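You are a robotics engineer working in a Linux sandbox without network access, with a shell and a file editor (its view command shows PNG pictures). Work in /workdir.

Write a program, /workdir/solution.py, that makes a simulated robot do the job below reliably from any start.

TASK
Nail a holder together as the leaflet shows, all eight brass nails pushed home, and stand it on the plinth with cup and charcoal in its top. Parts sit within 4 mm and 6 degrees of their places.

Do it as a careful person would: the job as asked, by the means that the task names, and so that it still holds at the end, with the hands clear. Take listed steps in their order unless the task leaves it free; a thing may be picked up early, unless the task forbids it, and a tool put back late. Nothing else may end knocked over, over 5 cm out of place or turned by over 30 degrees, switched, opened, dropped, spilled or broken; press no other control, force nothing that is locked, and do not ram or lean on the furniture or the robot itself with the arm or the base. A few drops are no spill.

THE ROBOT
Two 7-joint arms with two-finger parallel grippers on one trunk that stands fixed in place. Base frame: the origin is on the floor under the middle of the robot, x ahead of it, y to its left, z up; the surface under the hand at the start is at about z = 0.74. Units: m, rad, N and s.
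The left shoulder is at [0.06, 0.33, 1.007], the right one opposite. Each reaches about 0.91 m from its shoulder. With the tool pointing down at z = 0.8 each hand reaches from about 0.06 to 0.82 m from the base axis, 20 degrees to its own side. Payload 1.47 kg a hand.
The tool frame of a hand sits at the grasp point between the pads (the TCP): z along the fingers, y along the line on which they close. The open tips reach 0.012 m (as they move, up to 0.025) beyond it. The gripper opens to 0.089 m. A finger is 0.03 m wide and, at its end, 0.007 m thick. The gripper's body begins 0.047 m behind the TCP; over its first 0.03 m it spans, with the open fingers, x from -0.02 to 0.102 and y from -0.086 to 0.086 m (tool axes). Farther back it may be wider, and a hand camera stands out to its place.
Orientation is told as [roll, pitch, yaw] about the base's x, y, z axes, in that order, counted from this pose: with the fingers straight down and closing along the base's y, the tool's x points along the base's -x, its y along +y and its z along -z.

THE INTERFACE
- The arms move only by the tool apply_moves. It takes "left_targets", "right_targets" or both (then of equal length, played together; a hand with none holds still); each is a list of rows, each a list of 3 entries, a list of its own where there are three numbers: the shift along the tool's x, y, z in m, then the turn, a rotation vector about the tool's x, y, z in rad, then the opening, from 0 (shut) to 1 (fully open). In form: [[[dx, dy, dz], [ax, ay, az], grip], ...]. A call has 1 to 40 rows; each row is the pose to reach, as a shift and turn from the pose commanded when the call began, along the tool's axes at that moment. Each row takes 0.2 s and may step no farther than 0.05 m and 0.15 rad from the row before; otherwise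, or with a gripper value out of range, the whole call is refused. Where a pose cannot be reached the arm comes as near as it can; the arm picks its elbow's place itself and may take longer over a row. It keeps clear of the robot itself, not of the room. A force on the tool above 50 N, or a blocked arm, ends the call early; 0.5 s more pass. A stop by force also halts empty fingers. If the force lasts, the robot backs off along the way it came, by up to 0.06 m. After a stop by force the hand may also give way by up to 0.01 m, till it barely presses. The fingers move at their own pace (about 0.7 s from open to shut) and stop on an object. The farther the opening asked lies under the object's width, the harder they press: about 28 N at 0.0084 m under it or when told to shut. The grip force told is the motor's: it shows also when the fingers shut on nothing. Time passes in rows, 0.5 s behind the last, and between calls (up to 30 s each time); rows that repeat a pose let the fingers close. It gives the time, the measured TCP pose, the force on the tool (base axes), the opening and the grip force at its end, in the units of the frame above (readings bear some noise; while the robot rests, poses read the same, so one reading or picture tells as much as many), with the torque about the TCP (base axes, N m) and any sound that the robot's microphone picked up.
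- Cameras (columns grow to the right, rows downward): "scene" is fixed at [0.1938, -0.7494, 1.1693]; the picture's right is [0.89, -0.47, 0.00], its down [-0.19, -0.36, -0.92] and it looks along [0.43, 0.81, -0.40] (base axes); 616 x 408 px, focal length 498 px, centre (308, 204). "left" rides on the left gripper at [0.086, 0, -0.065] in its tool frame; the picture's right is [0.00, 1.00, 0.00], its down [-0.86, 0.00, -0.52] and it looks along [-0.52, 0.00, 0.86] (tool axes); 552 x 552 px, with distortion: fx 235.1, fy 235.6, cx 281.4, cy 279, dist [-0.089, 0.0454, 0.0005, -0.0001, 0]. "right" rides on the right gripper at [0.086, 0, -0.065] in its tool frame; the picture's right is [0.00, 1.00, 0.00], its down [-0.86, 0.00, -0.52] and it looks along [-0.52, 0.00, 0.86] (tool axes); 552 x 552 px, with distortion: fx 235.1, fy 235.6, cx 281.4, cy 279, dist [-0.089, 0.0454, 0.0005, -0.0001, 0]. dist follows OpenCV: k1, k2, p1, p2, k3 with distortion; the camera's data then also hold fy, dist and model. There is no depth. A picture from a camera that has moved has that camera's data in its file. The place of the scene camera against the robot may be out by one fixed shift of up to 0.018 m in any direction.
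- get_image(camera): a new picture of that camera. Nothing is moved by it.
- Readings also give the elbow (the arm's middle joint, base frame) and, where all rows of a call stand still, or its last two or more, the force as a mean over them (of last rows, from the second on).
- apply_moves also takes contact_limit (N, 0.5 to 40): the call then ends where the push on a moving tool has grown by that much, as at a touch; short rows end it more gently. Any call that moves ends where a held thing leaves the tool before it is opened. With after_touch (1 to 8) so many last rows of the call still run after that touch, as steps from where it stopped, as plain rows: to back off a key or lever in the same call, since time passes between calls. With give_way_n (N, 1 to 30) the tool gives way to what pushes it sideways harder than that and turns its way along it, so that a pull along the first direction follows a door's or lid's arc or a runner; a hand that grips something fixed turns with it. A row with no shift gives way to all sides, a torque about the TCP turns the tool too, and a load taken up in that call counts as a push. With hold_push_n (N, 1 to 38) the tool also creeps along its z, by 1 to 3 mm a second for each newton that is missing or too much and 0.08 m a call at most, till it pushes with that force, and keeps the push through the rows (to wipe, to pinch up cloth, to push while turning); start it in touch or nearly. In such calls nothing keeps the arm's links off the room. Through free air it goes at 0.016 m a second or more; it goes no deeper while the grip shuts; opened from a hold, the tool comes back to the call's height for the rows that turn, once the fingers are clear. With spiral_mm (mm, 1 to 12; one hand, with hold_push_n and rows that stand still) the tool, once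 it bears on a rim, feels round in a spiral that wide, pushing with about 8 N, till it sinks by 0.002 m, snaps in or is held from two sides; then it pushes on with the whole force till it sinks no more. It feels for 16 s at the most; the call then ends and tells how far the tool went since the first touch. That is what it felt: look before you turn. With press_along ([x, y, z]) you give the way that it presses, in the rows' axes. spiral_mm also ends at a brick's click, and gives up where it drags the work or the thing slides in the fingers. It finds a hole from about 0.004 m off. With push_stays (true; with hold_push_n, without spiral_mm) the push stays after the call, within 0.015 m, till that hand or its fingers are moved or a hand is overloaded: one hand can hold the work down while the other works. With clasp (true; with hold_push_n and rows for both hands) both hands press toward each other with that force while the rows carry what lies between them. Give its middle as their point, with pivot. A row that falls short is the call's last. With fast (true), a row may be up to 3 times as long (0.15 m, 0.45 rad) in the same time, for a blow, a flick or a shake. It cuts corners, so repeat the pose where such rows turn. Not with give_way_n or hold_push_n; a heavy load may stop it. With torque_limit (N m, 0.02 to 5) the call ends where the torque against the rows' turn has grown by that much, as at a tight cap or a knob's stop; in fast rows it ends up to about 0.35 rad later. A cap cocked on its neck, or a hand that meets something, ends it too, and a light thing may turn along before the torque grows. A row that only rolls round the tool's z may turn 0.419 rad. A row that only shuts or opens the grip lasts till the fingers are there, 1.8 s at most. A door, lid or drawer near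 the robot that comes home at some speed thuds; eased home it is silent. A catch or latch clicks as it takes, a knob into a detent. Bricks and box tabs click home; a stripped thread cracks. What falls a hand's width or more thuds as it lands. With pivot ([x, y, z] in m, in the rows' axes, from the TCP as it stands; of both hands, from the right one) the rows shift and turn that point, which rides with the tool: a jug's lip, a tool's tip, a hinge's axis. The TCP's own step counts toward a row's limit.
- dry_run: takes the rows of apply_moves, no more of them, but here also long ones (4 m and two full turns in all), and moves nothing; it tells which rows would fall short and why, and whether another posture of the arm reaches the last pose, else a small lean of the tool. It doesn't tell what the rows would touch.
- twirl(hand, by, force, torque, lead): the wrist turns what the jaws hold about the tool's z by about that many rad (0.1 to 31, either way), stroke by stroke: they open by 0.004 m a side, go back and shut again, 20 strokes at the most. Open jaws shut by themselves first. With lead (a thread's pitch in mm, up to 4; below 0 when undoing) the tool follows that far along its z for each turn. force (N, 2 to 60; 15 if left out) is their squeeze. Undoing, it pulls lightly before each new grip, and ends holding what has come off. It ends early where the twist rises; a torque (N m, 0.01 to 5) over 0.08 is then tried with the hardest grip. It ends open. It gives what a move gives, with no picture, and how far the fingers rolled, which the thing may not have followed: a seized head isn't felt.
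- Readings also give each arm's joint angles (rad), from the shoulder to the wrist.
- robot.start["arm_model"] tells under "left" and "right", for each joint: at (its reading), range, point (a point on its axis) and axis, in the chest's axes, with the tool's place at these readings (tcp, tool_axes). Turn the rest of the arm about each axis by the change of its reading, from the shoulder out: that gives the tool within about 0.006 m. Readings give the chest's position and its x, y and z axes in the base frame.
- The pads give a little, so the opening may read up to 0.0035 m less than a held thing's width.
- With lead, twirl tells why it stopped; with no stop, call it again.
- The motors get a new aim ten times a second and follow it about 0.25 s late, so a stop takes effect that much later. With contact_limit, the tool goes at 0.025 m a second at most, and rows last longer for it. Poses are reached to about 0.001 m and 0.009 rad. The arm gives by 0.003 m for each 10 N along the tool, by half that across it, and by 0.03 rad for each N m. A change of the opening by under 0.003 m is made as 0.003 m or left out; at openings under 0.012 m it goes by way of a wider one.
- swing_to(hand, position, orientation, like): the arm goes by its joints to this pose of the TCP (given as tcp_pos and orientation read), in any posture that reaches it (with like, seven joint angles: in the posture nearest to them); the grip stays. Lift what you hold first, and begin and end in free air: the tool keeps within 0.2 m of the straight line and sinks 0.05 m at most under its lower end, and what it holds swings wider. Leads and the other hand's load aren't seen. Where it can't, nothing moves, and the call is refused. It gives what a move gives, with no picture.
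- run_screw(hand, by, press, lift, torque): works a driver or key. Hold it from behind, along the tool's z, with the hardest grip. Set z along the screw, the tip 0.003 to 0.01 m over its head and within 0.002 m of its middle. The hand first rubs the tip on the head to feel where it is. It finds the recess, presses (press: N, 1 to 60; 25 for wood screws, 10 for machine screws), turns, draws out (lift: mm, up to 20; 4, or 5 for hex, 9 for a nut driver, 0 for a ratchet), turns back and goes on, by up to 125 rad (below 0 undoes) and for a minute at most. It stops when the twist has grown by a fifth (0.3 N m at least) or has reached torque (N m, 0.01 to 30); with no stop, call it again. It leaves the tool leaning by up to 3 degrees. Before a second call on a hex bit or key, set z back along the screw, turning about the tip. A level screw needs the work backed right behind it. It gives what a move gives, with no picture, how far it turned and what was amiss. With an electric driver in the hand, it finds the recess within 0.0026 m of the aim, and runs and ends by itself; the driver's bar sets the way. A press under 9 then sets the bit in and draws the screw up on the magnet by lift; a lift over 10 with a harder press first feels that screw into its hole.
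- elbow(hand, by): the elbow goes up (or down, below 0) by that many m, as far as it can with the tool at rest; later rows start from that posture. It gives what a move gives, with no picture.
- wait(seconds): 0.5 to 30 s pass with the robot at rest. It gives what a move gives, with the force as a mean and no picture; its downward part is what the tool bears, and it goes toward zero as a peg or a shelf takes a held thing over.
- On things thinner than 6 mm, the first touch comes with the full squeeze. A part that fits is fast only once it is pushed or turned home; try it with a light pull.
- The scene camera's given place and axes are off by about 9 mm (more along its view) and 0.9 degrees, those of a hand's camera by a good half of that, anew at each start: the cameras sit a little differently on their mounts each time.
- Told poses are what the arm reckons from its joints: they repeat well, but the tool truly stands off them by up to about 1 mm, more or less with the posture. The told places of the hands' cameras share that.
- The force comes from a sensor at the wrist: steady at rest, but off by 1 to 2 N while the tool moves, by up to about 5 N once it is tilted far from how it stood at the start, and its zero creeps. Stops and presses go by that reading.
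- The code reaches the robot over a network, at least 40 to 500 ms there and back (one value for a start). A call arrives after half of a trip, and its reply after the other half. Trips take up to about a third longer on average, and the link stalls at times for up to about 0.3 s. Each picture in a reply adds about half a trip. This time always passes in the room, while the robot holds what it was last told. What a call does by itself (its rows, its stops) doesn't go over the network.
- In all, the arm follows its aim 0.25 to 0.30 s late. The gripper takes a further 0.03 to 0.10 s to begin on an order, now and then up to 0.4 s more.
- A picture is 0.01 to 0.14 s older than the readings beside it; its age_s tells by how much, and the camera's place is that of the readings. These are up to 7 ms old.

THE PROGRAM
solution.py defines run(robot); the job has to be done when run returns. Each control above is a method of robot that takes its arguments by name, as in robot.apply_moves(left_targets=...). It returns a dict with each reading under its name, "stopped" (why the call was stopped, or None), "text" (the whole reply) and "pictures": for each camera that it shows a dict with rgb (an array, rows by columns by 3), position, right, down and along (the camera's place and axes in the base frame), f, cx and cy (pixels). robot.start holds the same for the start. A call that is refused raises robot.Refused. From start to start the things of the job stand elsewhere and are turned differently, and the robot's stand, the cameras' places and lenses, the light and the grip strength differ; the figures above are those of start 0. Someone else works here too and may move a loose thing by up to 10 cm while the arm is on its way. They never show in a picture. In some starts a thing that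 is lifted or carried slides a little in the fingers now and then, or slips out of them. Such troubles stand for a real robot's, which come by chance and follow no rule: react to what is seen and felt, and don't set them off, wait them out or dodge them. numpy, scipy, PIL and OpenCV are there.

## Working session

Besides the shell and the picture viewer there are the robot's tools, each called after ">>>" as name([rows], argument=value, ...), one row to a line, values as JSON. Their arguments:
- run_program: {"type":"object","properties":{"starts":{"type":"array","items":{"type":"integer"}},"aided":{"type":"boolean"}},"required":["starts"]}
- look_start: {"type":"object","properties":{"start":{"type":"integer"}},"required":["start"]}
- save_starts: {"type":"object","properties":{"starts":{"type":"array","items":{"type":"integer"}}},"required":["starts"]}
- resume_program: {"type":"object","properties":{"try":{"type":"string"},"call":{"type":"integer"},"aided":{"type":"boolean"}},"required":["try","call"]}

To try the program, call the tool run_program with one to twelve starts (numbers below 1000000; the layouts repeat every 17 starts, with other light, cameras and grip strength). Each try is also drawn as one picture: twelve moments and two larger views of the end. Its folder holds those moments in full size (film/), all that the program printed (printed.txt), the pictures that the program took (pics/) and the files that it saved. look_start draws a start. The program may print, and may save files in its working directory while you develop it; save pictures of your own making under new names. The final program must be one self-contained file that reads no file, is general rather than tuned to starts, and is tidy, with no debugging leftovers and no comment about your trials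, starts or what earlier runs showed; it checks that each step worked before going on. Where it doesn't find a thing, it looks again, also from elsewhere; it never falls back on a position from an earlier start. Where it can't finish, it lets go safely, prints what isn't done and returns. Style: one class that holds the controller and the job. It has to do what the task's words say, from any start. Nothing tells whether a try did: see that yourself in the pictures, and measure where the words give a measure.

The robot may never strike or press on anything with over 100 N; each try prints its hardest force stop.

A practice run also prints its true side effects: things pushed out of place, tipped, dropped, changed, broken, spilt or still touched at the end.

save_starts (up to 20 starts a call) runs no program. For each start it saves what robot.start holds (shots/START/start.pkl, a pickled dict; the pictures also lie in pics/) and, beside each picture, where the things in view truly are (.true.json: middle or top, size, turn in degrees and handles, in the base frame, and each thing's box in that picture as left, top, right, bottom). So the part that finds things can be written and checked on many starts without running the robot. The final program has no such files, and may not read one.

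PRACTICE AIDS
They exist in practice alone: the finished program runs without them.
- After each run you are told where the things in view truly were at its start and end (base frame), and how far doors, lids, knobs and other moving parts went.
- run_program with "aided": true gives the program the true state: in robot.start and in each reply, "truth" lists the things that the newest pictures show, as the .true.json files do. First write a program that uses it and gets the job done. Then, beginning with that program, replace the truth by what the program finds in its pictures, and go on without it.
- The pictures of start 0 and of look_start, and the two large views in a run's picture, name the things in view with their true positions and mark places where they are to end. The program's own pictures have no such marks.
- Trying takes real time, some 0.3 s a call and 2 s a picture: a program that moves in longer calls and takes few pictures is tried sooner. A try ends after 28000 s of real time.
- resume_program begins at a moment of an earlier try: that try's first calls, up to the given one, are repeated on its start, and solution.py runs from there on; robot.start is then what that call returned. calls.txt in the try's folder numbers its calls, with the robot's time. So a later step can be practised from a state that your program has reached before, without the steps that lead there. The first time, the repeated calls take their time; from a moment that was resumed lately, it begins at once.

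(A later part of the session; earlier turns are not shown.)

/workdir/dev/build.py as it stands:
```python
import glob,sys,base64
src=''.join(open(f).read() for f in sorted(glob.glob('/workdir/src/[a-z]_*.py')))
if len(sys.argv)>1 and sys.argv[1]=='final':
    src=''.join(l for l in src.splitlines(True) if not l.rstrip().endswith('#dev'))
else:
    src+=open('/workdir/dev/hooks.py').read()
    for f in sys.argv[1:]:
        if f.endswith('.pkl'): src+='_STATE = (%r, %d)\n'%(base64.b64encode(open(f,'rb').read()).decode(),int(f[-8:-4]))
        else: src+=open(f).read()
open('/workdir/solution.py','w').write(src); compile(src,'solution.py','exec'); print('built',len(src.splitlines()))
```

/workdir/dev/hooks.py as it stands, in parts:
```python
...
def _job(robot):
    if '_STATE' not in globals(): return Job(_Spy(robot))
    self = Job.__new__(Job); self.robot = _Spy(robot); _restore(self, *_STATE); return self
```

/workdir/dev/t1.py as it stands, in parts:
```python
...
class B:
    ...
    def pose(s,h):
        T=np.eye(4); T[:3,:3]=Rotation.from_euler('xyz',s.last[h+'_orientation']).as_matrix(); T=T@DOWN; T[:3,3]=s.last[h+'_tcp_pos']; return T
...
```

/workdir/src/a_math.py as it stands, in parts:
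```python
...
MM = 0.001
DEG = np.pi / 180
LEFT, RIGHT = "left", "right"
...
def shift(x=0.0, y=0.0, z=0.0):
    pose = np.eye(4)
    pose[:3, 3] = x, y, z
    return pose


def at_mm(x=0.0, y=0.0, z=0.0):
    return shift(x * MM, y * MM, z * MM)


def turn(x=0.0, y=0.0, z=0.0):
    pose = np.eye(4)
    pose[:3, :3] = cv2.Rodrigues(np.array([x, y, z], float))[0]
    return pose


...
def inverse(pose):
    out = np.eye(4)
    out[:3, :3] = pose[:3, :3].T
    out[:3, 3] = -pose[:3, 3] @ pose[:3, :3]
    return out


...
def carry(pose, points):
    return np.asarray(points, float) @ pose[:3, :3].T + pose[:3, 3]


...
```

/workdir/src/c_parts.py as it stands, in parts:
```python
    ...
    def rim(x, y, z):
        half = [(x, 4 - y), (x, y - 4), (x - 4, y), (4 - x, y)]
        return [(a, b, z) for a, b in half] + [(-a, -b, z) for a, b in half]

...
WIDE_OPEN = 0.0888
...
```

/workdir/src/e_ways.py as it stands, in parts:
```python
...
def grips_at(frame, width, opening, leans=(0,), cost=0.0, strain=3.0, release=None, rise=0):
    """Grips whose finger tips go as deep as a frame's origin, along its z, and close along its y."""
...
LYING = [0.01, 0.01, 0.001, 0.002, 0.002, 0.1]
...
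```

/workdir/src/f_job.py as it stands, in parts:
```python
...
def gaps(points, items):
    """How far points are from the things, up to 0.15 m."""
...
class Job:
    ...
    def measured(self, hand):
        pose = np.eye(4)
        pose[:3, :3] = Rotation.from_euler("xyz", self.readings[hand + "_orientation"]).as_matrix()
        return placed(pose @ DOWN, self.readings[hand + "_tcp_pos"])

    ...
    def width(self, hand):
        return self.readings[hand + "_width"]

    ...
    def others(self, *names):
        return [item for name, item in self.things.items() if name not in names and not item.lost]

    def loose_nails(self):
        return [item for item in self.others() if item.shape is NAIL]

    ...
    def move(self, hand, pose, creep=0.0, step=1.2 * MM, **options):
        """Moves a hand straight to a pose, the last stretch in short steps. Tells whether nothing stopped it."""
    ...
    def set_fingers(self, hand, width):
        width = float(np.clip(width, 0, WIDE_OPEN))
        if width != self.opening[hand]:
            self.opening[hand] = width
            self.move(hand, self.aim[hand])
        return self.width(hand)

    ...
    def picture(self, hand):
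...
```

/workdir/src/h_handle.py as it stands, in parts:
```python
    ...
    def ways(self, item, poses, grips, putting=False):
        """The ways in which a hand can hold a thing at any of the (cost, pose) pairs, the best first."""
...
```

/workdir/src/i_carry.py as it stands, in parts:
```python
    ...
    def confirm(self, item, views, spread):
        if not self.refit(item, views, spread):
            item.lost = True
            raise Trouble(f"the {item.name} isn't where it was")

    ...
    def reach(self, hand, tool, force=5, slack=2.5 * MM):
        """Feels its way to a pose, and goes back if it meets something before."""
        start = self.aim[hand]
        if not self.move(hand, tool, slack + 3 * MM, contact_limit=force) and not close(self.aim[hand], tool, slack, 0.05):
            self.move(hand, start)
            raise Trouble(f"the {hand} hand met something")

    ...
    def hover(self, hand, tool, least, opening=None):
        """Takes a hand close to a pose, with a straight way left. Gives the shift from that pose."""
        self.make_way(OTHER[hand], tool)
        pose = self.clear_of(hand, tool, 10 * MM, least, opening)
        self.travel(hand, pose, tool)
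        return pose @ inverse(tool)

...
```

```bash
cd /workdir && (dev/L 020_start6 33 46 150; dev/L 020_start6 338 342 150; dev/L 020_start6 373 374 150;  dev/L 020_start6 407 411 150) | grep -v "pic\|STATE\|refit" | sed 's/ e \[.*\] w / w /'
```

```text
#33 86s swing l <[433.2 183.4 940.3] [0 -0.1 -175.2]> w 7.6 27.9 q [-0.1 -0.2 0.4 2.3 0.1 1 0.4]
#34 87s move l <[432.6 182.7 926.2] [0 -0.1 -175.2]> w 7.6 27.5
#35 87s base 0.79 <[-0.4 0.3 0.1] [0 0.1 0.1]>
#36 89s move l <[431.6 183.7 920.8] [0 -0.1 -175.2]> w 7.6 27.9
#37 94s move l <[431.9 183.3 835.8] [0 -0 -175.2]> w 7.6 27.9 stopped in row 14 (left hand): CONTACT
#38 96s move l <[431.8 183.3 835.9] [0 -0.1 -175.2]> w 7.6 28.1
#39 97s move l <[431.8 183.3 835.9] [0 -0.1 -175.2]> w 23.6 0
#40 100s move l <[431.9 182.9 886.1] [0 -0 -175.2]> w 24 0.1
#41 102s move l <[431.8 182.9 885.6] [-0.3 -0.4 -175.2]> w 88.4 0
#42 102s base 0.7738 <[-0.2 0.1 0.2] [0 0.1 0.1]>
#42 102s sits side panel 1 0.931 <[-0.2 0.3 0.1] [0.2 -0.1 -0.2]>
#42 102s === STEP stand side panel 2 in bay A
#42 102s fetch side panel 2 right 2.8614 right 0.9573 <[428.7 107.5 837.7] [0 10 175.2]>
#42 102s TROUBLE the right arm finds no free way 
#43 114s swing l <[420 299.6 960.5] [-0.2 0.2 180]> w 88.4 0 q [0.1 -0.4 0 2.4 0 1.1 0.1]
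#44 116s swing r <[420.2 -299.8 960.1] [0.2 -0.1 -134.9]> w 88.8 0 q [0.1 -0.4 -0 2.4 -0 1.1 -0.7]
#44 116s fetch side panel 2 right 2.8614 right 0.9573 <[428.7 107.5 837.7] [0 10 175.2]>
#44 116s TROUBLE the right arm finds no free way 
#44 116s fetch side panel 2 left 3.8409 left 0.0382 <[433 107.2 836.2] [0 -0 175.2]>
#45 133s swing l <[253.2 385.7 854.1] [-0.1 3.7 -104.8]> w 88.4 0.1 q [1 -0.5 -0.9 2.7 2.6 -0.8 -1.3]
#338 808s move l <[380.8 -39.6 862.1] [0 3.7 179.8]> w 0 22 heard: snap stopped in row 28 (left hand): CONTACT
#338 808s pressed to 3.3378 [-2 0.4 1.4]
#339 809s move l <[378.5 -38.4 888.1] [0 3.7 179.8]> w 0 22.3
#339 809s === STEP push nail 2 home in keyhole panel 2
#339 809s fetch nail 6 left 3.2651 right 1.8923 <[381 28.9 861.3] [-0.4 -3.5 -0.2]>
#340 814s move l <[378.7 -38.4 888] [0 3.7 179.8]> w 88.8 0.1
#340 814s TROUBLE the left arm finds no free way 
#341 823s swing l <[420.6 299.5 960.5] [0 0.1 -179.8]> w 88.8 0 q [0.2 -0.4 -0.1 2.4 -0 1.1 0.1]
#341 823s fetch nail 7 left 2.1895 right 1.8923 <[381 28.9 861.3] [-0.4 -3.5 -0.2]>
#342 829s swing r <[329.8 -580.5 1009.6] [0.2 -0.1 90.1]> w 8 0.1 q [-0.6 -0.4 -0.1 2.3 -0 1.2 0.9]
#373 894s move r <[379.2 29.8 887.3] [-0.4 -3.8 -0.2]> w 0 22.8
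#373 894s === STEP push nail 3 home in keyhole panel 2
#373 894s fetch nail 6 left 3.2651 right 1.7316 <[481.8 -46.3 867.6] [0.2 3.7 -180]>
#374 899s move l <[420 300.7 960.4] [0 -0 -135.1]> w 88.4 0
#374 899s TROUBLE the left arm finds no free way 
#407 982s move l <[478.8 -46.3 892.2] [-0.2 -3.6 0.2]> w 0 22.4
#407 982s === STEP push nail 4 home in keyhole panel 2
#407 982s fetch nail 6 left 3.2651 right 1.9425 <[482.1 37 867.3] [0.2 -3.6 -0.4]>
#408 988s move l <[479.4 -46.6 892.7] [-0.2 -3.6 0.2]> w 88.8 0.1
#408 988s TROUBLE the left arm finds no free way 
#409 996s swing l <[419.5 301.4 959.3] [-0.3 -0 45]> w 88.8 0.1 q [0.2 -0.4 -0.1 2.4 -0 1.1 -2.3]
#409 996s fetch nail 6 left 3.2651 right 1.9425 <[482.1 37 867.3] [0.2 -3.6 -0.4]>
#409 996s TROUBLE the left arm finds no free way 
#409 996s fetch nail 6 left 3.3985 right 1.9425 <[482.1 37 867.3] [-0.2 3.6 179.6]>
#410 1014s swing r <[249.6 -720 1099.6] [0.1 0.1 135]> w 8 0.1 q [-1 -0.2 -0.1 1.8 -0 1.5 -0.3]
#411 1018s swing l <[273.8 -367.2 806.1] [-0.2 4.9 112.7]> w 88.8 0 q [1.3 1.1 -0 0.8 0 1.1 0.1]
```

```bash
cd /workdir && grep "STATE" runs/020_start4/log.txt | head -1; cat > dev/x_pad.py <<'EOF'
def run(robot):
    self=_job(robot); hand=RIGHT
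    nails=sorted(self.loose_nails(),key=lambda n:-gaps(n.pose[None,:3,3],self.others(n.name,'table'))[0])
    tests=[(0,8),(0,10),(0,12),(0,14),(15,9),(15,6),(25,9),(25,11),(35,9),(45,8),(8,0),(-5,8)]
    for k,(lean,off) in enumerate(tests):
      for item in nails[k%8:]+nails[:k%8]:
        G=grips_at(at_mm(3.7,0,1-off)@turn(y=90*DEG),9,15,[-lean])
        W=[w for w in self.ways(item,[(0,item.pose)],G) if w.hand==hand]
        if not W: continue
        grip=W[0].grip
        try:
            self.set_fingers(hand,WIDE_OPEN); offset=self.hover(hand,item.pose@grip.tool,0.04,grip.opening)
            self.confirm(item,[self.picture(hand)],LYING); tool=item.pose@grip.tool
            self.opening[hand]=grip.opening; self.move(hand,offset@tool); self.reach(hand,shift(z=-3*MM)@tool,3,6*MM)
            dz=self.measured(hand)[2,3]-tool[2,3]; rim=carry(inverse(self.measured(hand))@item.pose,[0,0,MM])/MM
            w=self.set_fingers(hand,0); self.move(hand,shift(z=2*MM)@self.aim[hand]); w2=self.width(hand); self.move(hand,shift(z=-1.7*MM)@self.aim[hand])
            print(lean,off,'dz %.1f rim x %.1f depth %.1f w %.1f %.1f'%(dz/MM,rim[0],25.1-rim[2],w/MM,w2/MM))
            self.set_fingers(hand,grip.opening); self.move(hand,offset@tool)
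        except Trouble as e: print(lean,off,e); item.lost=False
        break
EOF
python3 - <<'EOF'
import re
print([l for l in open('/workdir/runs/020_start4/log.txt') if 'STATE' in l][0])
EOF
python3 dev/build.py dev/x_pad.py runs/020_start4/state0025.pkl
```

```text
#25 38s === STATE 25 after find the things
#25 38s === STATE 25 after find the things

built 2003
```

>>> resume_program(try="020_start4", call=25)

```text
start 4: the program ran to its end; ended at 183 s after 104 calls; force stops 0; side effects: none; picture: runs/021_start4/film.png
truly, at the start (base frame, m): small plinth middle [0.305, 0.037, 0.76], turned -8.0 degrees; drilled side panel middle [0.359, 0.286, 0.78], turned -99.0 degrees; drilled side panel middle [0.312, 0.294, 0.78], turned -99.0 degrees; drilled keyhole panel middle [0.498, 0.289, 0.764], turned 179.0 degrees; drilled keyhole panel middle [0.5, 0.414, 0.764], turned 179.0 degrees; tin cup middle [0.602, -0.26, 0.76], turned -100.0 degrees; charcoal tablet middle [0.302, -0.4, 0.748], turned -149.0 degrees; brass dome nail middle [0.527, -0.173, 0.744], turned -132.0 degrees; brass dome nail middle [0.291, -0.293, 0.744], turned -16.0 degrees; brass dome nail middle [0.439, -0.459, 0.744], turned 161.0 degrees; brass dome nail middle [0.533, -0.225, 0.744], turned 133.0 degrees; brass dome nail middle [0.47, -0.223, 0.744], turned 168.0 degrees; brass dome nail middle [0.441, -0.168, 0.744], turned -63.0 degrees; brass dome nail middle [0.441, -0.268, 0.744], turned 112.0 degrees; brass dome nail middle [0.668, -0.354, 0.744], turned 66.0 degrees; leaflet middle [0.699, 0.044, 0.873], turned -89.0 degrees
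truly, at the end (base frame, m): small plinth middle [0.305, 0.037, 0.76], turned -8.0 degrees; drilled side panel middle [0.359, 0.286, 0.78], turned -99.0 degrees; drilled side panel middle [0.312, 0.294, 0.78], turned -99.0 degrees; drilled keyhole panel middle [0.498, 0.289, 0.764], turned 179.0 degrees; drilled keyhole panel middle [0.5, 0.414, 0.764], turned 179.0 degrees; tin cup middle [0.602, -0.26, 0.76], turned -100.0 degrees; charcoal tablet middle [0.302, -0.4, 0.748], turned -149.0 degrees; brass dome nail middle [0.527, -0.173, 0.744], turned -132.0 degrees; brass dome nail middle [0.291, -0.292, 0.744], turned 73.0 degrees; brass dome nail middle [0.438, -0.461, 0.744], turned -109.0 degrees; brass dome nail middle [0.533, -0.225, 0.744], turned 133.0 degrees; brass dome nail middle [0.469, -0.225, 0.744], turned -102.0 degrees; brass dome nail middle [0.441, -0.168, 0.744], turned -63.0 degrees; brass dome nail middle [0.442, -0.268, 0.744], turned 22.0 degrees; brass dome nail middle [0.667, -0.353, 0.744], turned 156.0 degrees; nail block middle [0.362, -0.27, 0.746], turned -90.0 degrees
0 8 dz -0.2 rim x -7.9 depth 3.9 w 8.8 8.8
0 10 dz -0.4 rim x -10.0 depth 4.1 w 8.8 8.8
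0 12 dz -0.6 rim x -11.7 depth 4.3 w 8.8 8.8
0 14 dz -0.4 rim x -13.9 depth 4.1 w 8.8 8.8
15 9 dz 0.9 rim x -8.6 depth -2.1 w 0.0 0.0
15 6 the nail 5 isn't where it was
25 9 dz 1.6 rim x -6.8 depth -5.5 w 0.0 0.0
25 11 dz 1.7 rim x -9.1 depth -6.7 w 0.0 0.0
8 0 dz 0.1 rim x 0.6 depth 2.1 w 8.8 8.8
-5 8 dz -0.5 rim x 7.5 depth 3.9 w 8.8 8.8
```

```bash
cd /workdir && ls src dev && wc -l src/*.py && cat src/a_math.py src/b_shape.py src/c_parts.py
```

```text
dev:
G
L
T
base0.py
build.py
cal0.py
crop.py
fitjig.py
fitparts.py
fitparts2.py
geo.py
hooks.py
lib.py
mont.py
nails.py
ov.py
sub.py
survey.py
t1.py
t_cal.py
t_drop.py
t_end.py
t_fallen.py
t_find.py
t_held.py
t_ho.py
t_hole.py
t_hole2.py
t_jig.py
t_map.py
t_nail.py
t_rough.py
t_rough2.py
t_route.py
t_spots.py
t_truth.py
t_ways.py
tri0.py
x_a.py
x_all.py
x_b.py
x_c.py
x_pad.py
x_survey.py
x_sw2.py
x_swing.py

src:
a_math.py
b_shape.py
c_parts.py
d_view.py
e_fallen.py
e_nail.py
e_ways.py
f_job.py
g_find.py
h_handle.py
i_carry.py
j_work.py
   161 src/a_math.py
   143 src/b_shape.py
   137 src/c_parts.py
   222 src/d_view.py
   104 src/e_fallen.py
   103 src/e_nail.py
   135 src/e_ways.py
   350 src/f_job.py
   120 src/g_find.py
    77 src/h_handle.py
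   231 src/i_carry.py
   145 src/j_work.py
  1928 total
import contextlib
import functools
import itertools
from types import SimpleNamespace

import cv2
import numpy as np
from scipy.ndimage import distance_transform_edt, map_coordinates
from scipy.spatial import ConvexHull
from scipy.spatial.distance import cdist
from scipy.spatial.transform import Rotation

MM = 0.001
DEG = np.pi / 180
LEFT, RIGHT = "left", "right"
OTHER = {LEFT: RIGHT, RIGHT: LEFT}
SIDE = {LEFT: 1, RIGHT: -1}


# Poses are 4 x 4 matrices.

def shift(x=0.0, y=0.0, z=0.0):
    pose = np.eye(4)
    pose[:3, 3] = x, y, z
    return pose


def at_mm(x=0.0, y=0.0, z=0.0):
    return shift(x * MM, y * MM, z * MM)


def turn(x=0.0, y=0.0, z=0.0):
    pose = np.eye(4)
    pose[:3, :3] = cv2.Rodrigues(np.array([x, y, z], float))[0]
    return pose


def turn_between(a, b):
    return turn(*unit(np.cross(a, b)) * np.arccos(np.clip(np.dot(a, b), -1, 1)))


def inverse(pose):
    out = np.eye(4)
    out[:3, :3] = pose[:3, :3].T
    out[:3, 3] = -pose[:3, 3] @ pose[:3, :3]
    return out


def rotvec(pose):
    return Rotation.from_matrix(pose[:3, :3]).as_rotvec()


def carry(pose, points):
    return np.asarray(points, float) @ pose[:3, :3].T + pose[:3, 3]


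def placed(pose, position):
    out = pose.copy()
    out[:3, 3] = position
    return out


def heading(pose):
    return np.arctan2(pose[1, 0], pose[0, 0])


def norm(v):
    return np.linalg.norm(v, axis=-1)


def unit(v):
    return v / np.maximum(norm(v), 1e-12)[..., None]


def dot(a, b):
    return (a * b).sum(-1)


def wrap(angle):
    return (angle + np.pi) % (2 * np.pi) - np.pi


DOWN, OVER, ON_EDGE = turn(y=np.pi), turn(x=np.pi), turn(x=np.pi / 2)


# Arm kinematics, from the model that the robot tells.

def arm_from(model, chest):
    tool = np.eye(4)
    tool[:3, :3] = Rotation.from_matrix(np.transpose(model["tool_axes"])).as_matrix()
    tool[:3, 3] = model["tcp"]
    return SimpleNamespace(at=np.array(model["at"]), range=np.array(model["range"]), tool=chest @ tool,
                           point=carry(chest, model["point"]), axis=unit(np.array(model["axis"]) @ chest[:3, :3].T))


def hinge(arm, joint, angles):
    """The motions of one joint turned by each of the angles."""
    out = np.tile(np.eye(4), (len(angles), 1, 1))
    skew = np.cross(np.eye(3), arm.axis[joint])
    out[:, :3, :3] += np.sin(angles)[:, None, None] * skew + (1 - np.cos(angles))[:, None, None] * (skew @ skew)
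    out[:, :3, 3] = arm.point[joint] - out[:, :3, :3] @ arm.point[joint]
    return out


def each(motions, point):
    return motions[:, :3, :3] @ point + motions[:, :3, 3]


def forward(arm, postures):
    """Tool poses, elbows and wrists for rows of joint angles."""
    change = np.atleast_2d(postures) - arm.at
    chain = list(itertools.accumulate((hinge(arm, j, change[:, j]) for j in range(7)), np.matmul))
    return chain[6] @ arm.tool, each(chain[2], arm.point[3]), each(chain[3], arm.point[4])


def longest(arm):
    return norm(arm.point[3] - arm.point[0]) + norm(arm.point[4] - arm.point[3])


def overreach(arm, pose):
    """By how much the arm is too short for a pose."""
    wrist, shoulder = carry(inverse(arm.tool), arm.point[4]), carry(inverse(pose), arm.point[0])
    return np.hypot(norm(shoulder[:2]) - norm(wrist[:2]), shoulder[2] - wrist[2]) - longest(arm)


def angle_about(axis, a, b):
    return np.arctan2(dot(np.cross(a, b), axis), dot(a, b) - dot(a, axis) * dot(b, axis))


def two_hinges(first, second, a, b, branch):
    """Angles about two axes at right angles that take a to b, and whether there are any."""
    along_first, along_second = dot(b, first), dot(a, second)
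    rest = dot(b, b) - along_first ** 2 - along_second ** 2
    between = (along_first[:, None] * first + along_second[:, None] * second
               + (branch * np.sqrt(np.maximum(rest, 0)))[:, None] * np.cross(first, second))
    return angle_about(first, between, b), angle_about(second, a, between), rest >= 0


def postures_for(arm, pose, count=180):
    """Rows of joint angles that reach the pose, spread over the arm's self-motion."""
    shoulder, elbow, wrist = arm.point[0], arm.point[3], arm.point[4]
    last = np.linspace(*arm.range[6], count) - arm.at[6]
    six = pose @ inverse(arm.tool) @ hinge(arm, 6, -last)
    upper, fore = shoulder - elbow, wrist - elbow
    cosine = (dot(upper, upper) + dot(fore, fore) - norm(each(six, wrist) - shoulder) ** 2) / (2 * norm(upper) * norm(fore))
    pick = np.repeat(np.flatnonzero(abs(cosine) < 1), 4)
    if not len(pick):
        return np.zeros((0, 7))
    six, q = six[pick], np.zeros((len(pick), 7))
    bend = angle_about(arm.axis[3], upper, fore)
    q[:, 6], q[:, 3] = last[pick], np.sign(bend) * np.arccos(cosine[pick]) - bend
    q[:, 5], q[:, 4], good = two_hinges(-arm.axis[5], -arm.axis[4], each(hinge(arm, 3, -q[:, 3]), shoulder) - wrist,
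                                        each(np.linalg.inv(six), shoulder) - wrist, np.resize([1, 1, -1, -1], len(q)))
    ball = (six @ hinge(arm, 5, -q[:, 5]) @ hinge(arm, 4, -q[:, 4]) @ hinge(arm, 3, -q[:, 3]))[:, :3, :3]
    q[:, 0], q[:, 1], _ = two_hinges(arm.axis[0], arm.axis[1], np.tile(arm.axis[2], (len(q), 1)),
                                     ball @ arm.axis[2], np.resize([1, -1], len(q)))
    rest = (hinge(arm, 1, -q[:, 1]) @ hinge(arm, 0, -q[:, 0]))[:, :3, :3] @ ball
    q[:, 2] = angle_about(arm.axis[2], arm.axis[1], rest @ arm.axis[1])
    middle = arm.range.mean(1)
    q = wrap(q + arm.at - middle) + middle
    return q[good & (q > arm.range[:, 0]).all(1) & (q < arm.range[:, 1]).all(1)]


# Shapes: corners, edges with the normals of their two faces, and convex solids as rows of planes.

def convex(corners):
    corners = np.array(corners, float) * MM
    hull = ConvexHull(corners)
    edges, faces = [], []
    for i, neighbours in enumerate(hull.neighbors):
        for k, j in enumerate(neighbours):
            if j > i and hull.equations[i, :3] @ hull.equations[j, :3] < 0.96:
                edges.append(np.delete(hull.simplices[i], k))
                faces.append(hull.equations[[i, j], :3])
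    return SimpleNamespace(corners=corners, edges=np.array(edges), faces=np.array(faces),
                           solids=[np.unique(hull.equations.round(5), axis=0)])


def box(x, y, z):
    return convex(list(itertools.product(x, y, z)))


def ring(outline, face):
    """The edges of a closed outline that runs anticlockwise round its material; face is 1 on top, -1 below."""
    corners = np.array(outline, float) * MM
    index = np.arange(len(corners))
    outward = unit(np.cross(np.roll(corners, -1, 0) - corners, [0, 0, 1]))
    return SimpleNamespace(corners=corners, edges=np.c_[index, np.roll(index, -1)], solids=[],
                           faces=np.stack([outward, np.tile([0.0, 0.0, face], (len(index), 1))], 1))


def filling(shape):
    """The same body without edges."""
    return SimpleNamespace(corners=shape.corners, edges=shape.edges[:0], faces=shape.faces[:0], solids=shape.solids)


def union(*shapes):
    first = np.cumsum([0] + [len(s.corners) for s in shapes])
    return SimpleNamespace(corners=np.vstack([s.corners for s in shapes]),
                           edges=np.vstack([s.edges + n for s, n in zip(shapes, first)]),
                           faces=np.vstack([s.faces for s in shapes]), solids=sum((s.solids for s in shapes), []))


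def joined(*parts):
    """Parts as one body, without the seams."""
    def bare(part):
        keep = gap_to(part.corners[part.edges].mean(1), union(*[p for p in parts if p is not part]).solids) > 0.6 * MM
        return SimpleNamespace(corners=part.corners, edges=part.edges[keep], faces=part.faces[keep], solids=part.solids)

    return union(*map(bare, parts))


def solids_at(shape, pose):
    back = inverse(pose)
    return [planes @ back for planes in shape.solids]


def moved(shape, pose):
    return SimpleNamespace(corners=carry(pose, shape.corners), edges=shape.edges,
                           faces=shape.faces @ pose[:3, :3].T, solids=solids_at(shape, pose))


def edge_samples(shape, spacing=3 * MM):
    """Points along the edges, with the edges' directions and faces."""
    start, end = shape.corners[shape.edges[:, 0]], shape.corners[shape.edges[:, 1]]
    counts = np.round(norm(end - start) / spacing).astype(int)
    edge = np.repeat(np.arange(len(counts)), counts)
    part = np.concatenate([(np.arange(n) + 0.7) / (n + 0.4) for n in counts])[:, None]
    return SimpleNamespace(points=start[edge] * (1 - part) + end[edge] * part, along=unit(end - start)[edge],
                           faces=shape.faces[edge], edge=edge, part=part)


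def hidden(eye, points, solids):
    """Which points have a solid between themselves and the eye."""
    out = np.zeros(len(points), bool)
    rays = points - eye
    for planes in solids:
        height, rate = planes[:, :3] @ eye + planes[:, 3] + 0.3 * MM, rays @ planes[:, :3].T
        crossing = -height / np.where(abs(rate) < 1e-12, 1e-12, rate)
        out |= np.where(rate <= -1e-12, crossing, 0).max(1) < np.where(rate > -1e-12, crossing, 1).min(1)
    return out


def grown(solids, margin):
    return [planes - [0, 0, 0, margin] for planes in solids]


def gap_to(points, solids):
    """A lower bound of each point's distance from the solids."""
    out = np.full(points.shape[:-1], np.inf)
    for planes in solids:
        out = np.minimum(out, (points @ planes[:, :3].T + planes[:, 3]).max(-1))
    return out


def tip_reach(width):
    """How far the finger tips stand beyond the TCP at an opening."""
    return np.sqrt(0.055 ** 2 - (width / 2 - 0.0085) ** 2) - 0.0298


def hand_shape(width, margin=0.0):
    """Fingers, knuckles and body of a hand, in its tool frame."""
    half, tip, m = width / 2 / MM, tip_reach(width) / MM, margin / MM
    parts = [convex([(x * a, y * b, z) for x, y, z in ((25 + m, 52 + m, m - 46), (37 + m, 52 + m, -150))
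                     for a in (-1, 1) for b in (-1, 1)])]
    for side in (-1, 1):
        parts.append(box((-16 - m, 16 + m), (side * (half - m), side * (half + 7 + m)), (tip - 55, tip + m)))
        parts.append(box((-9 - m, 9 + m), (side * half, side * (half + 14 + m)), (tip - 55, tip - 11 + m)))
        parts.append(convex([(x, side * y, z) for x in (-17 - m, 17 + m) for y, z in (
            (half - m, tip - 42 + m), (half + 19 + m, tip - 42 + m), (half * 0.8 + 52 + m, tip - 64 - half / 3 + m),
            (half * 0.8 + 52 + m, -85), (10, -85))]))
    return union(*parts)


@functools.lru_cache(None)
def whole_hand(width_mm):
    """A hand with its camera, its cable and the wrist."""
    return union(hand_shape(width_mm * MM), box((-62, -30), (-20, 20), (-123, -77)), box((30, 116), (-22, 22), (-122, -57)),
                 convex([(55 * np.cos(a), 55 * np.sin(a), z) for a in np.arange(8) * np.pi / 4 for z in (-150, -330)]))


def filled(corners):
    """Points all over a convex body."""
    pairs = np.array(list(itertools.combinations(corners, 2)))
    return np.vstack([corners] + [pairs[:, 0] * part + pairs[:, 1] * (1 - part) for part in (0.25, 0.5, 0.75)])


@functools.lru_cache(None)
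def hand_probes(width_mm):
    """Points that stand for the hand in its tool frame, and the room that each needs."""
    half, tip = width_mm / 2, tip_reach(width_mm * MM) / MM
    bodies = [(1.5, [(x * a, 50 * b, z) for x, z in ((20, -47), (23, -77)) for a in (-1, 1) for b in (-1, 0, 1)]),
              (3, [(x * a, y * b, z) for x, y, z in ((27, 49, -95), (37, 42, -150)) for a in (-1, 1) for b in (-1, 1)]),
              (2, list(itertools.product((-56, -35), (-16, 16), (-118, -80.5))))]
    for side in (-1, 1):
        bodies += [(0, [(a * x, side * y, z) for a in (-1, 1) for y in (half, half + 7) for x, z in ((13, tip), (15.5, tip - 4))]),
                   (0.5, list(itertools.product((-15.5, 15.5), (side * half, side * (half + 7)), (tip - 42, tip - 8)))),
                   (0.5, list(itertools.product((-9, 9), [side * (half + 13)], (tip - 42, tip - 10)))),
                   (2, [(a * x, side * y, z) for a in (-1, 1) for x, y, z in (
                       (16, half + 2, tip - 42), (16, half + 18, tip - 42), (9, half * 0.8 + 51, tip - 59 - half / 2.5))])]
    groups = [(room, filled(np.array(corners, float))) for room, corners in bodies]
    groups += [(24, [(89, 0, -82)]), (14, [(70, 0, -100), (52, 0, -112)]), (54, [(0, 0, z) for z in (-170, -210, -250)])]
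    return (np.vstack([points for _, points in groups]) * MM,
            np.concatenate([np.full(len(points), room) for room, points in groups]) * MM)


# The things, in mm. Panels, holder and bays have x toward the wide end, y across the holder and z up as they lie in the jig.

THICK = 7.5
FLARE, RISE = 0.083, 0.062
HOLE_X = 50


def half_width(x):
    return 41.6 + FLARE * x


def half_depth(x):
    return 28.2 + RISE * x


def slab(outline, low, high, fillings):
    top, bottom = ring([(x, y, high) for x, y in outline], 1), ring([(x, y, low) for x, y in outline], -1)
    faces = np.stack([top.faces[:, 0], np.roll(top.faces[:, 0], 1, 0)], 1)
    sharp = np.flatnonzero(dot(faces[:, 0], faces[:, 1]) < 0.9)
    uprights = SimpleNamespace(corners=np.vstack([top.corners, bottom.corners]), edges=np.c_[sharp, sharp + len(outline)],
                               faces=faces[sharp], solids=[])
    return union(top, bottom, uprights, *[filling(convex([(x, y, z) for x, y in part for z in (low, high)])) for part in fillings])


def panel_shape(end, half, horn, notch, narrow, wide):
    side = [(notch - end, -narrow), (-end, horn - half(-end)), (-end, -half(-end)),
            (end, -half(end)), (end, horn - half(end)), (end - notch, -wide)]
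    middle = [(x, s * half(x)) for x in (notch - end, end - notch) for s in (-1, 1)]
    return slab(side + [(x, -y) for x, y in side[::-1]], -THICK / 2, THICK / 2,
                [middle, side[1:5], [(x, -y) for x, y in side[1:5]]])


def jig_shape():
    def wall(x):
        return half_width(x) + 0.7

    parts = [ring([(-106, -149.4, 12), (88, -149.4, 12), (88, 149.4, 12), (-106, 149.4, 12)], 1),
             filling(box((-106, 88), (-149.4, 149.4), (0, 12)))]
    for y0, floor in ((75, 33.7), (-75, 21.4)):
        parts.append(convex([(x, y0 + s * (wall(x) + 10), z) for x in (-88, 88) for s in (-1, 1) for z in (12, floor - RISE * x)]))
        for s, (e, inner) in itertools.product((-1, 1), ((-1, 27.2), (1, 40.2))):
            def profile(x, thickness):
                low, top = floor - RISE * x, 97.4 + RISE * x
                return (0, low), (thickness, low), (thickness, top), (2.3, top), (0, top - 2.9)

            parts.append(convex([(x, y0 + s * (wall(x) + d), z) for x in (e * 63.6, e * 88) for d, z in profile(x, 10)]))
            parts.append(convex([(e * (80 + d), y0 + s * y, z) for y in (inner, wall(e * 80)) for d, z in profile(e * 84, 8)]))
    parts.append(convex([(x, 75 + s * (33.2 + FLARE * x - d), z - RISE * x) for x in (-48.9, 48.9) for s in (-1, 1)
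                         for d, z in ((0, 33.7), (0, 59.9), (2.9, 64.8))]))
    for e in (-1, 1):
        parts.append(convex([(e * x, 75 + s * wall(e * x), 33.7 - RISE * e * 80 + z) for s in (-1, 1)
                             for x, z in ((77, 0), (82.1, 0), (82.1, 13.4), (80, 13.4), (77, 7.6))]))
    return union(*parts)


def plinth_shape():
    half = [(46, -46), (46, -24.4), (39, -15.8), (39, 15.8), (46, 24.4), (46, 46)]
    base = slab(half + [(-x, -y) for x, y in half], 0, 17.5,
                [list(itertools.product(x, y)) for x, y in (((-39, 39), (-46, 46)), ((-46, 46), (24, 46)), ((-46, 46), (-46, -24)))])
    return union(base, convex([(a * (22 - d), b * (26 - d), z) for a in (-1, 1) for b in (-1, 1)
                               for d, z in ((0, 17.5), (0, 36.8), (2.7, 41.5))]))


def cup_shape():
    def rim(x, y, z):
        half = [(x, 4 - y), (x, y - 4), (x - 4, y), (4 - x, y)]
        return [(a, b, z) for a, b in half] + [(-a, -b, z) for a, b in half]

    top, foot = rim(28.2, 35.5, 40), rim(23.8, 30.4, 0)
    walls = [[(x * k, y * k, z) for x, y, z in (top[i], top[i - 1], foot[i], foot[i - 1]) for k in (0.975, 1)] for i in range(8)]
    return union(ring(top, 1), ring(foot, -1), ring(rim(23.2, 29.6, 0.8), 1),
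                 *[filling(convex(wall)) for wall in walls + [foot + rim(23.8, 30.4, 0.8)]],
                 *[box((s * 28.2, s * 42), (-19, 19), (39.3, 40.1)) for s in (-1, 1)])


def circle(radius, count):
    return [(radius * np.cos(a), radius * np.sin(a)) for a in np.arange(count) * 2 * np.pi / count]


def mouths(outline, *poses):
    """The edges of an opening at each pose in the upper face of a part, and likewise in its lower face."""
    edges = ring([(x, y, 0) for x, y in outline], 1)
    edges.faces[:, 0] = edges.faces[:, 1]
    return union(*[moved(edges, side @ pose) for pose in poses for side in (np.eye(4), OVER)])


KEYHOLE = [(-18.3, 0), (-13.5, 9), (-7, 13.6), (-3, 11), (7.5, 13.5), (15, 11.5), (21, 6.3), (23.4, 0)]
HOLES = np.array([(x, s * (half_width(x) - THICK / 2), THICK / 2) for x in (-HOLE_X, HOLE_X) for s in (-1, 1)]) * MM
FACE_PANEL = union(panel_shape(79, half_width, 6.4, 12.9, 15.5, 26.7), mouths(circle(1.4, 8), *[shift(*hole) for hole in HOLES]),
                   mouths(KEYHOLE + [(x, -y) for x, y in KEYHOLE[-2:0:-1]], at_mm(z=THICK / 2)))
SIDE_PANEL = union(moved(panel_shape(75.7, half_depth, 4.8, 10, 9.7, 17.5), ON_EDGE),
                   mouths(circle(1.4, 8), *[at_mm(x, 0, half_depth(x)) for x in (-HOLE_X, HOLE_X)]))
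JIG, PLINTH, CUP = jig_shape(), plinth_shape(), cup_shape()
CHARCOAL = slab(circle(16.7, 16), -8, 8, [circle(16.7, 16)])
NAIL_BLOCK = box((-40, 40), (-75, 75), (0, 13))
SLOTTED_BLOCK = box((-50, 50), (-42, 42), (0, 28))
RACK = box((-43, 43), (-110, 110), (0, 19.5))
STANDS = {"rack": (RACK, "keyhole panel"), "slotted block": (SLOTTED_BLOCK, "side panel")}
LEAFLET = union(convex([(x, y, z) for y in (-211, 211) for x, z in ((0, 1), (148, 265), (151, 264), (3, 0))]),
                filling(convex([(x, y, z) for y in (-200, 200) for x, z in ((3, 0), (149, 262), (153, 262), (195, 0))])))

# The table top round the jig, which is screwed to it, and what borders on it: the wall and the next bench.
TABLE_TOP = 0.74
TABLE = np.array([(-0.23, -0.52), (0.3, 0.46)])
HANDY = 0.42, -0.08
BORDERS = union(box((295, 400), (-900, 900), (0, 900)), box((-300, 300), (550, 900), (0, 60)), box((-300, 300), (720, 900), (0, 280)))

# Places: the panels in the holder, the holder in the bays and on the plinth, the cup in the holder.
SIDE_PLACES = [shift(y=s * (half_width(0) - THICK / 2) * MM) @ turn(z=s * np.arctan(FLARE)) for s in (-1, 1)]
FACE_PLACE = shift(z=(half_depth(0) + THICK / 2) * MM) @ turn(y=-np.arctan(RISE))
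BAY_A, BAY_B = shift(0, 75 * MM, 62 * MM), shift(0, -75 * MM, 62 * MM)
ON_PLINTH = shift(z=96.5 * MM) @ turn(y=-90 * DEG)
CUP_PLACE = turn(y=90 * DEG) @ shift(z=(66 - 39.3) * MM)
SIDES = union(*[moved(SIDE_PANEL, place) for place in SIDE_PLACES])
TROUGH = joined(SIDES, moved(FACE_PANEL, FACE_PLACE))
HOLDER = joined(TROUGH, moved(FACE_PANEL, OVER @ FACE_PLACE))

# How the loose things rest, above the table top.
SIDE_REST = shift(z=40.3 * MM) @ turn(y=-np.arctan(RISE))
FACE_REST = shift(z=23.6 * MM)
CHARCOAL_REST = shift(z=8 * MM)

# The hands.
WIDE_OPEN = 0.0888
LIMB = convex([(x, y, z) for x, y in circle(55, 8) for z in (-35, 360)])
EYE = np.array([0.086, 0, -0.065])
SIGHT = unit(np.array([-0.3, 0, 1]))
AROUND = np.array([(x, y, 0) for x, y in circle(15 * MM, 6)])

# A nail as balls (x, y, z, radius), with its origin in the middle of the head and z toward the point.
NAIL_LENGTH, HEAD_RADIUS, HEAD_HALF = 20 * MM, 4.5 * MM, 2 * MM
NAIL_POINT = np.array([0, 0, NAIL_LENGTH])
NAIL_BALLS = np.array([(0, 0, z, min(1.05, 0.3 * (20 - z))) for z in np.linspace(2.5, 19, 18)] + [(0, 0, 0.2, 2.1)]
                      + [(x, y, 1.1, 1.5) for x, y in circle(3.15, 14)] + [(x, y, 0.3, 1.9) for x, y in circle(2.1, 7)]) * MM
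NAIL = union(convex([(x, y, z) for x, y in circle(4.5, 12) for z in (-1.5, 2)]), box((-1, 1), (-1, 1), (2, 20)))
```

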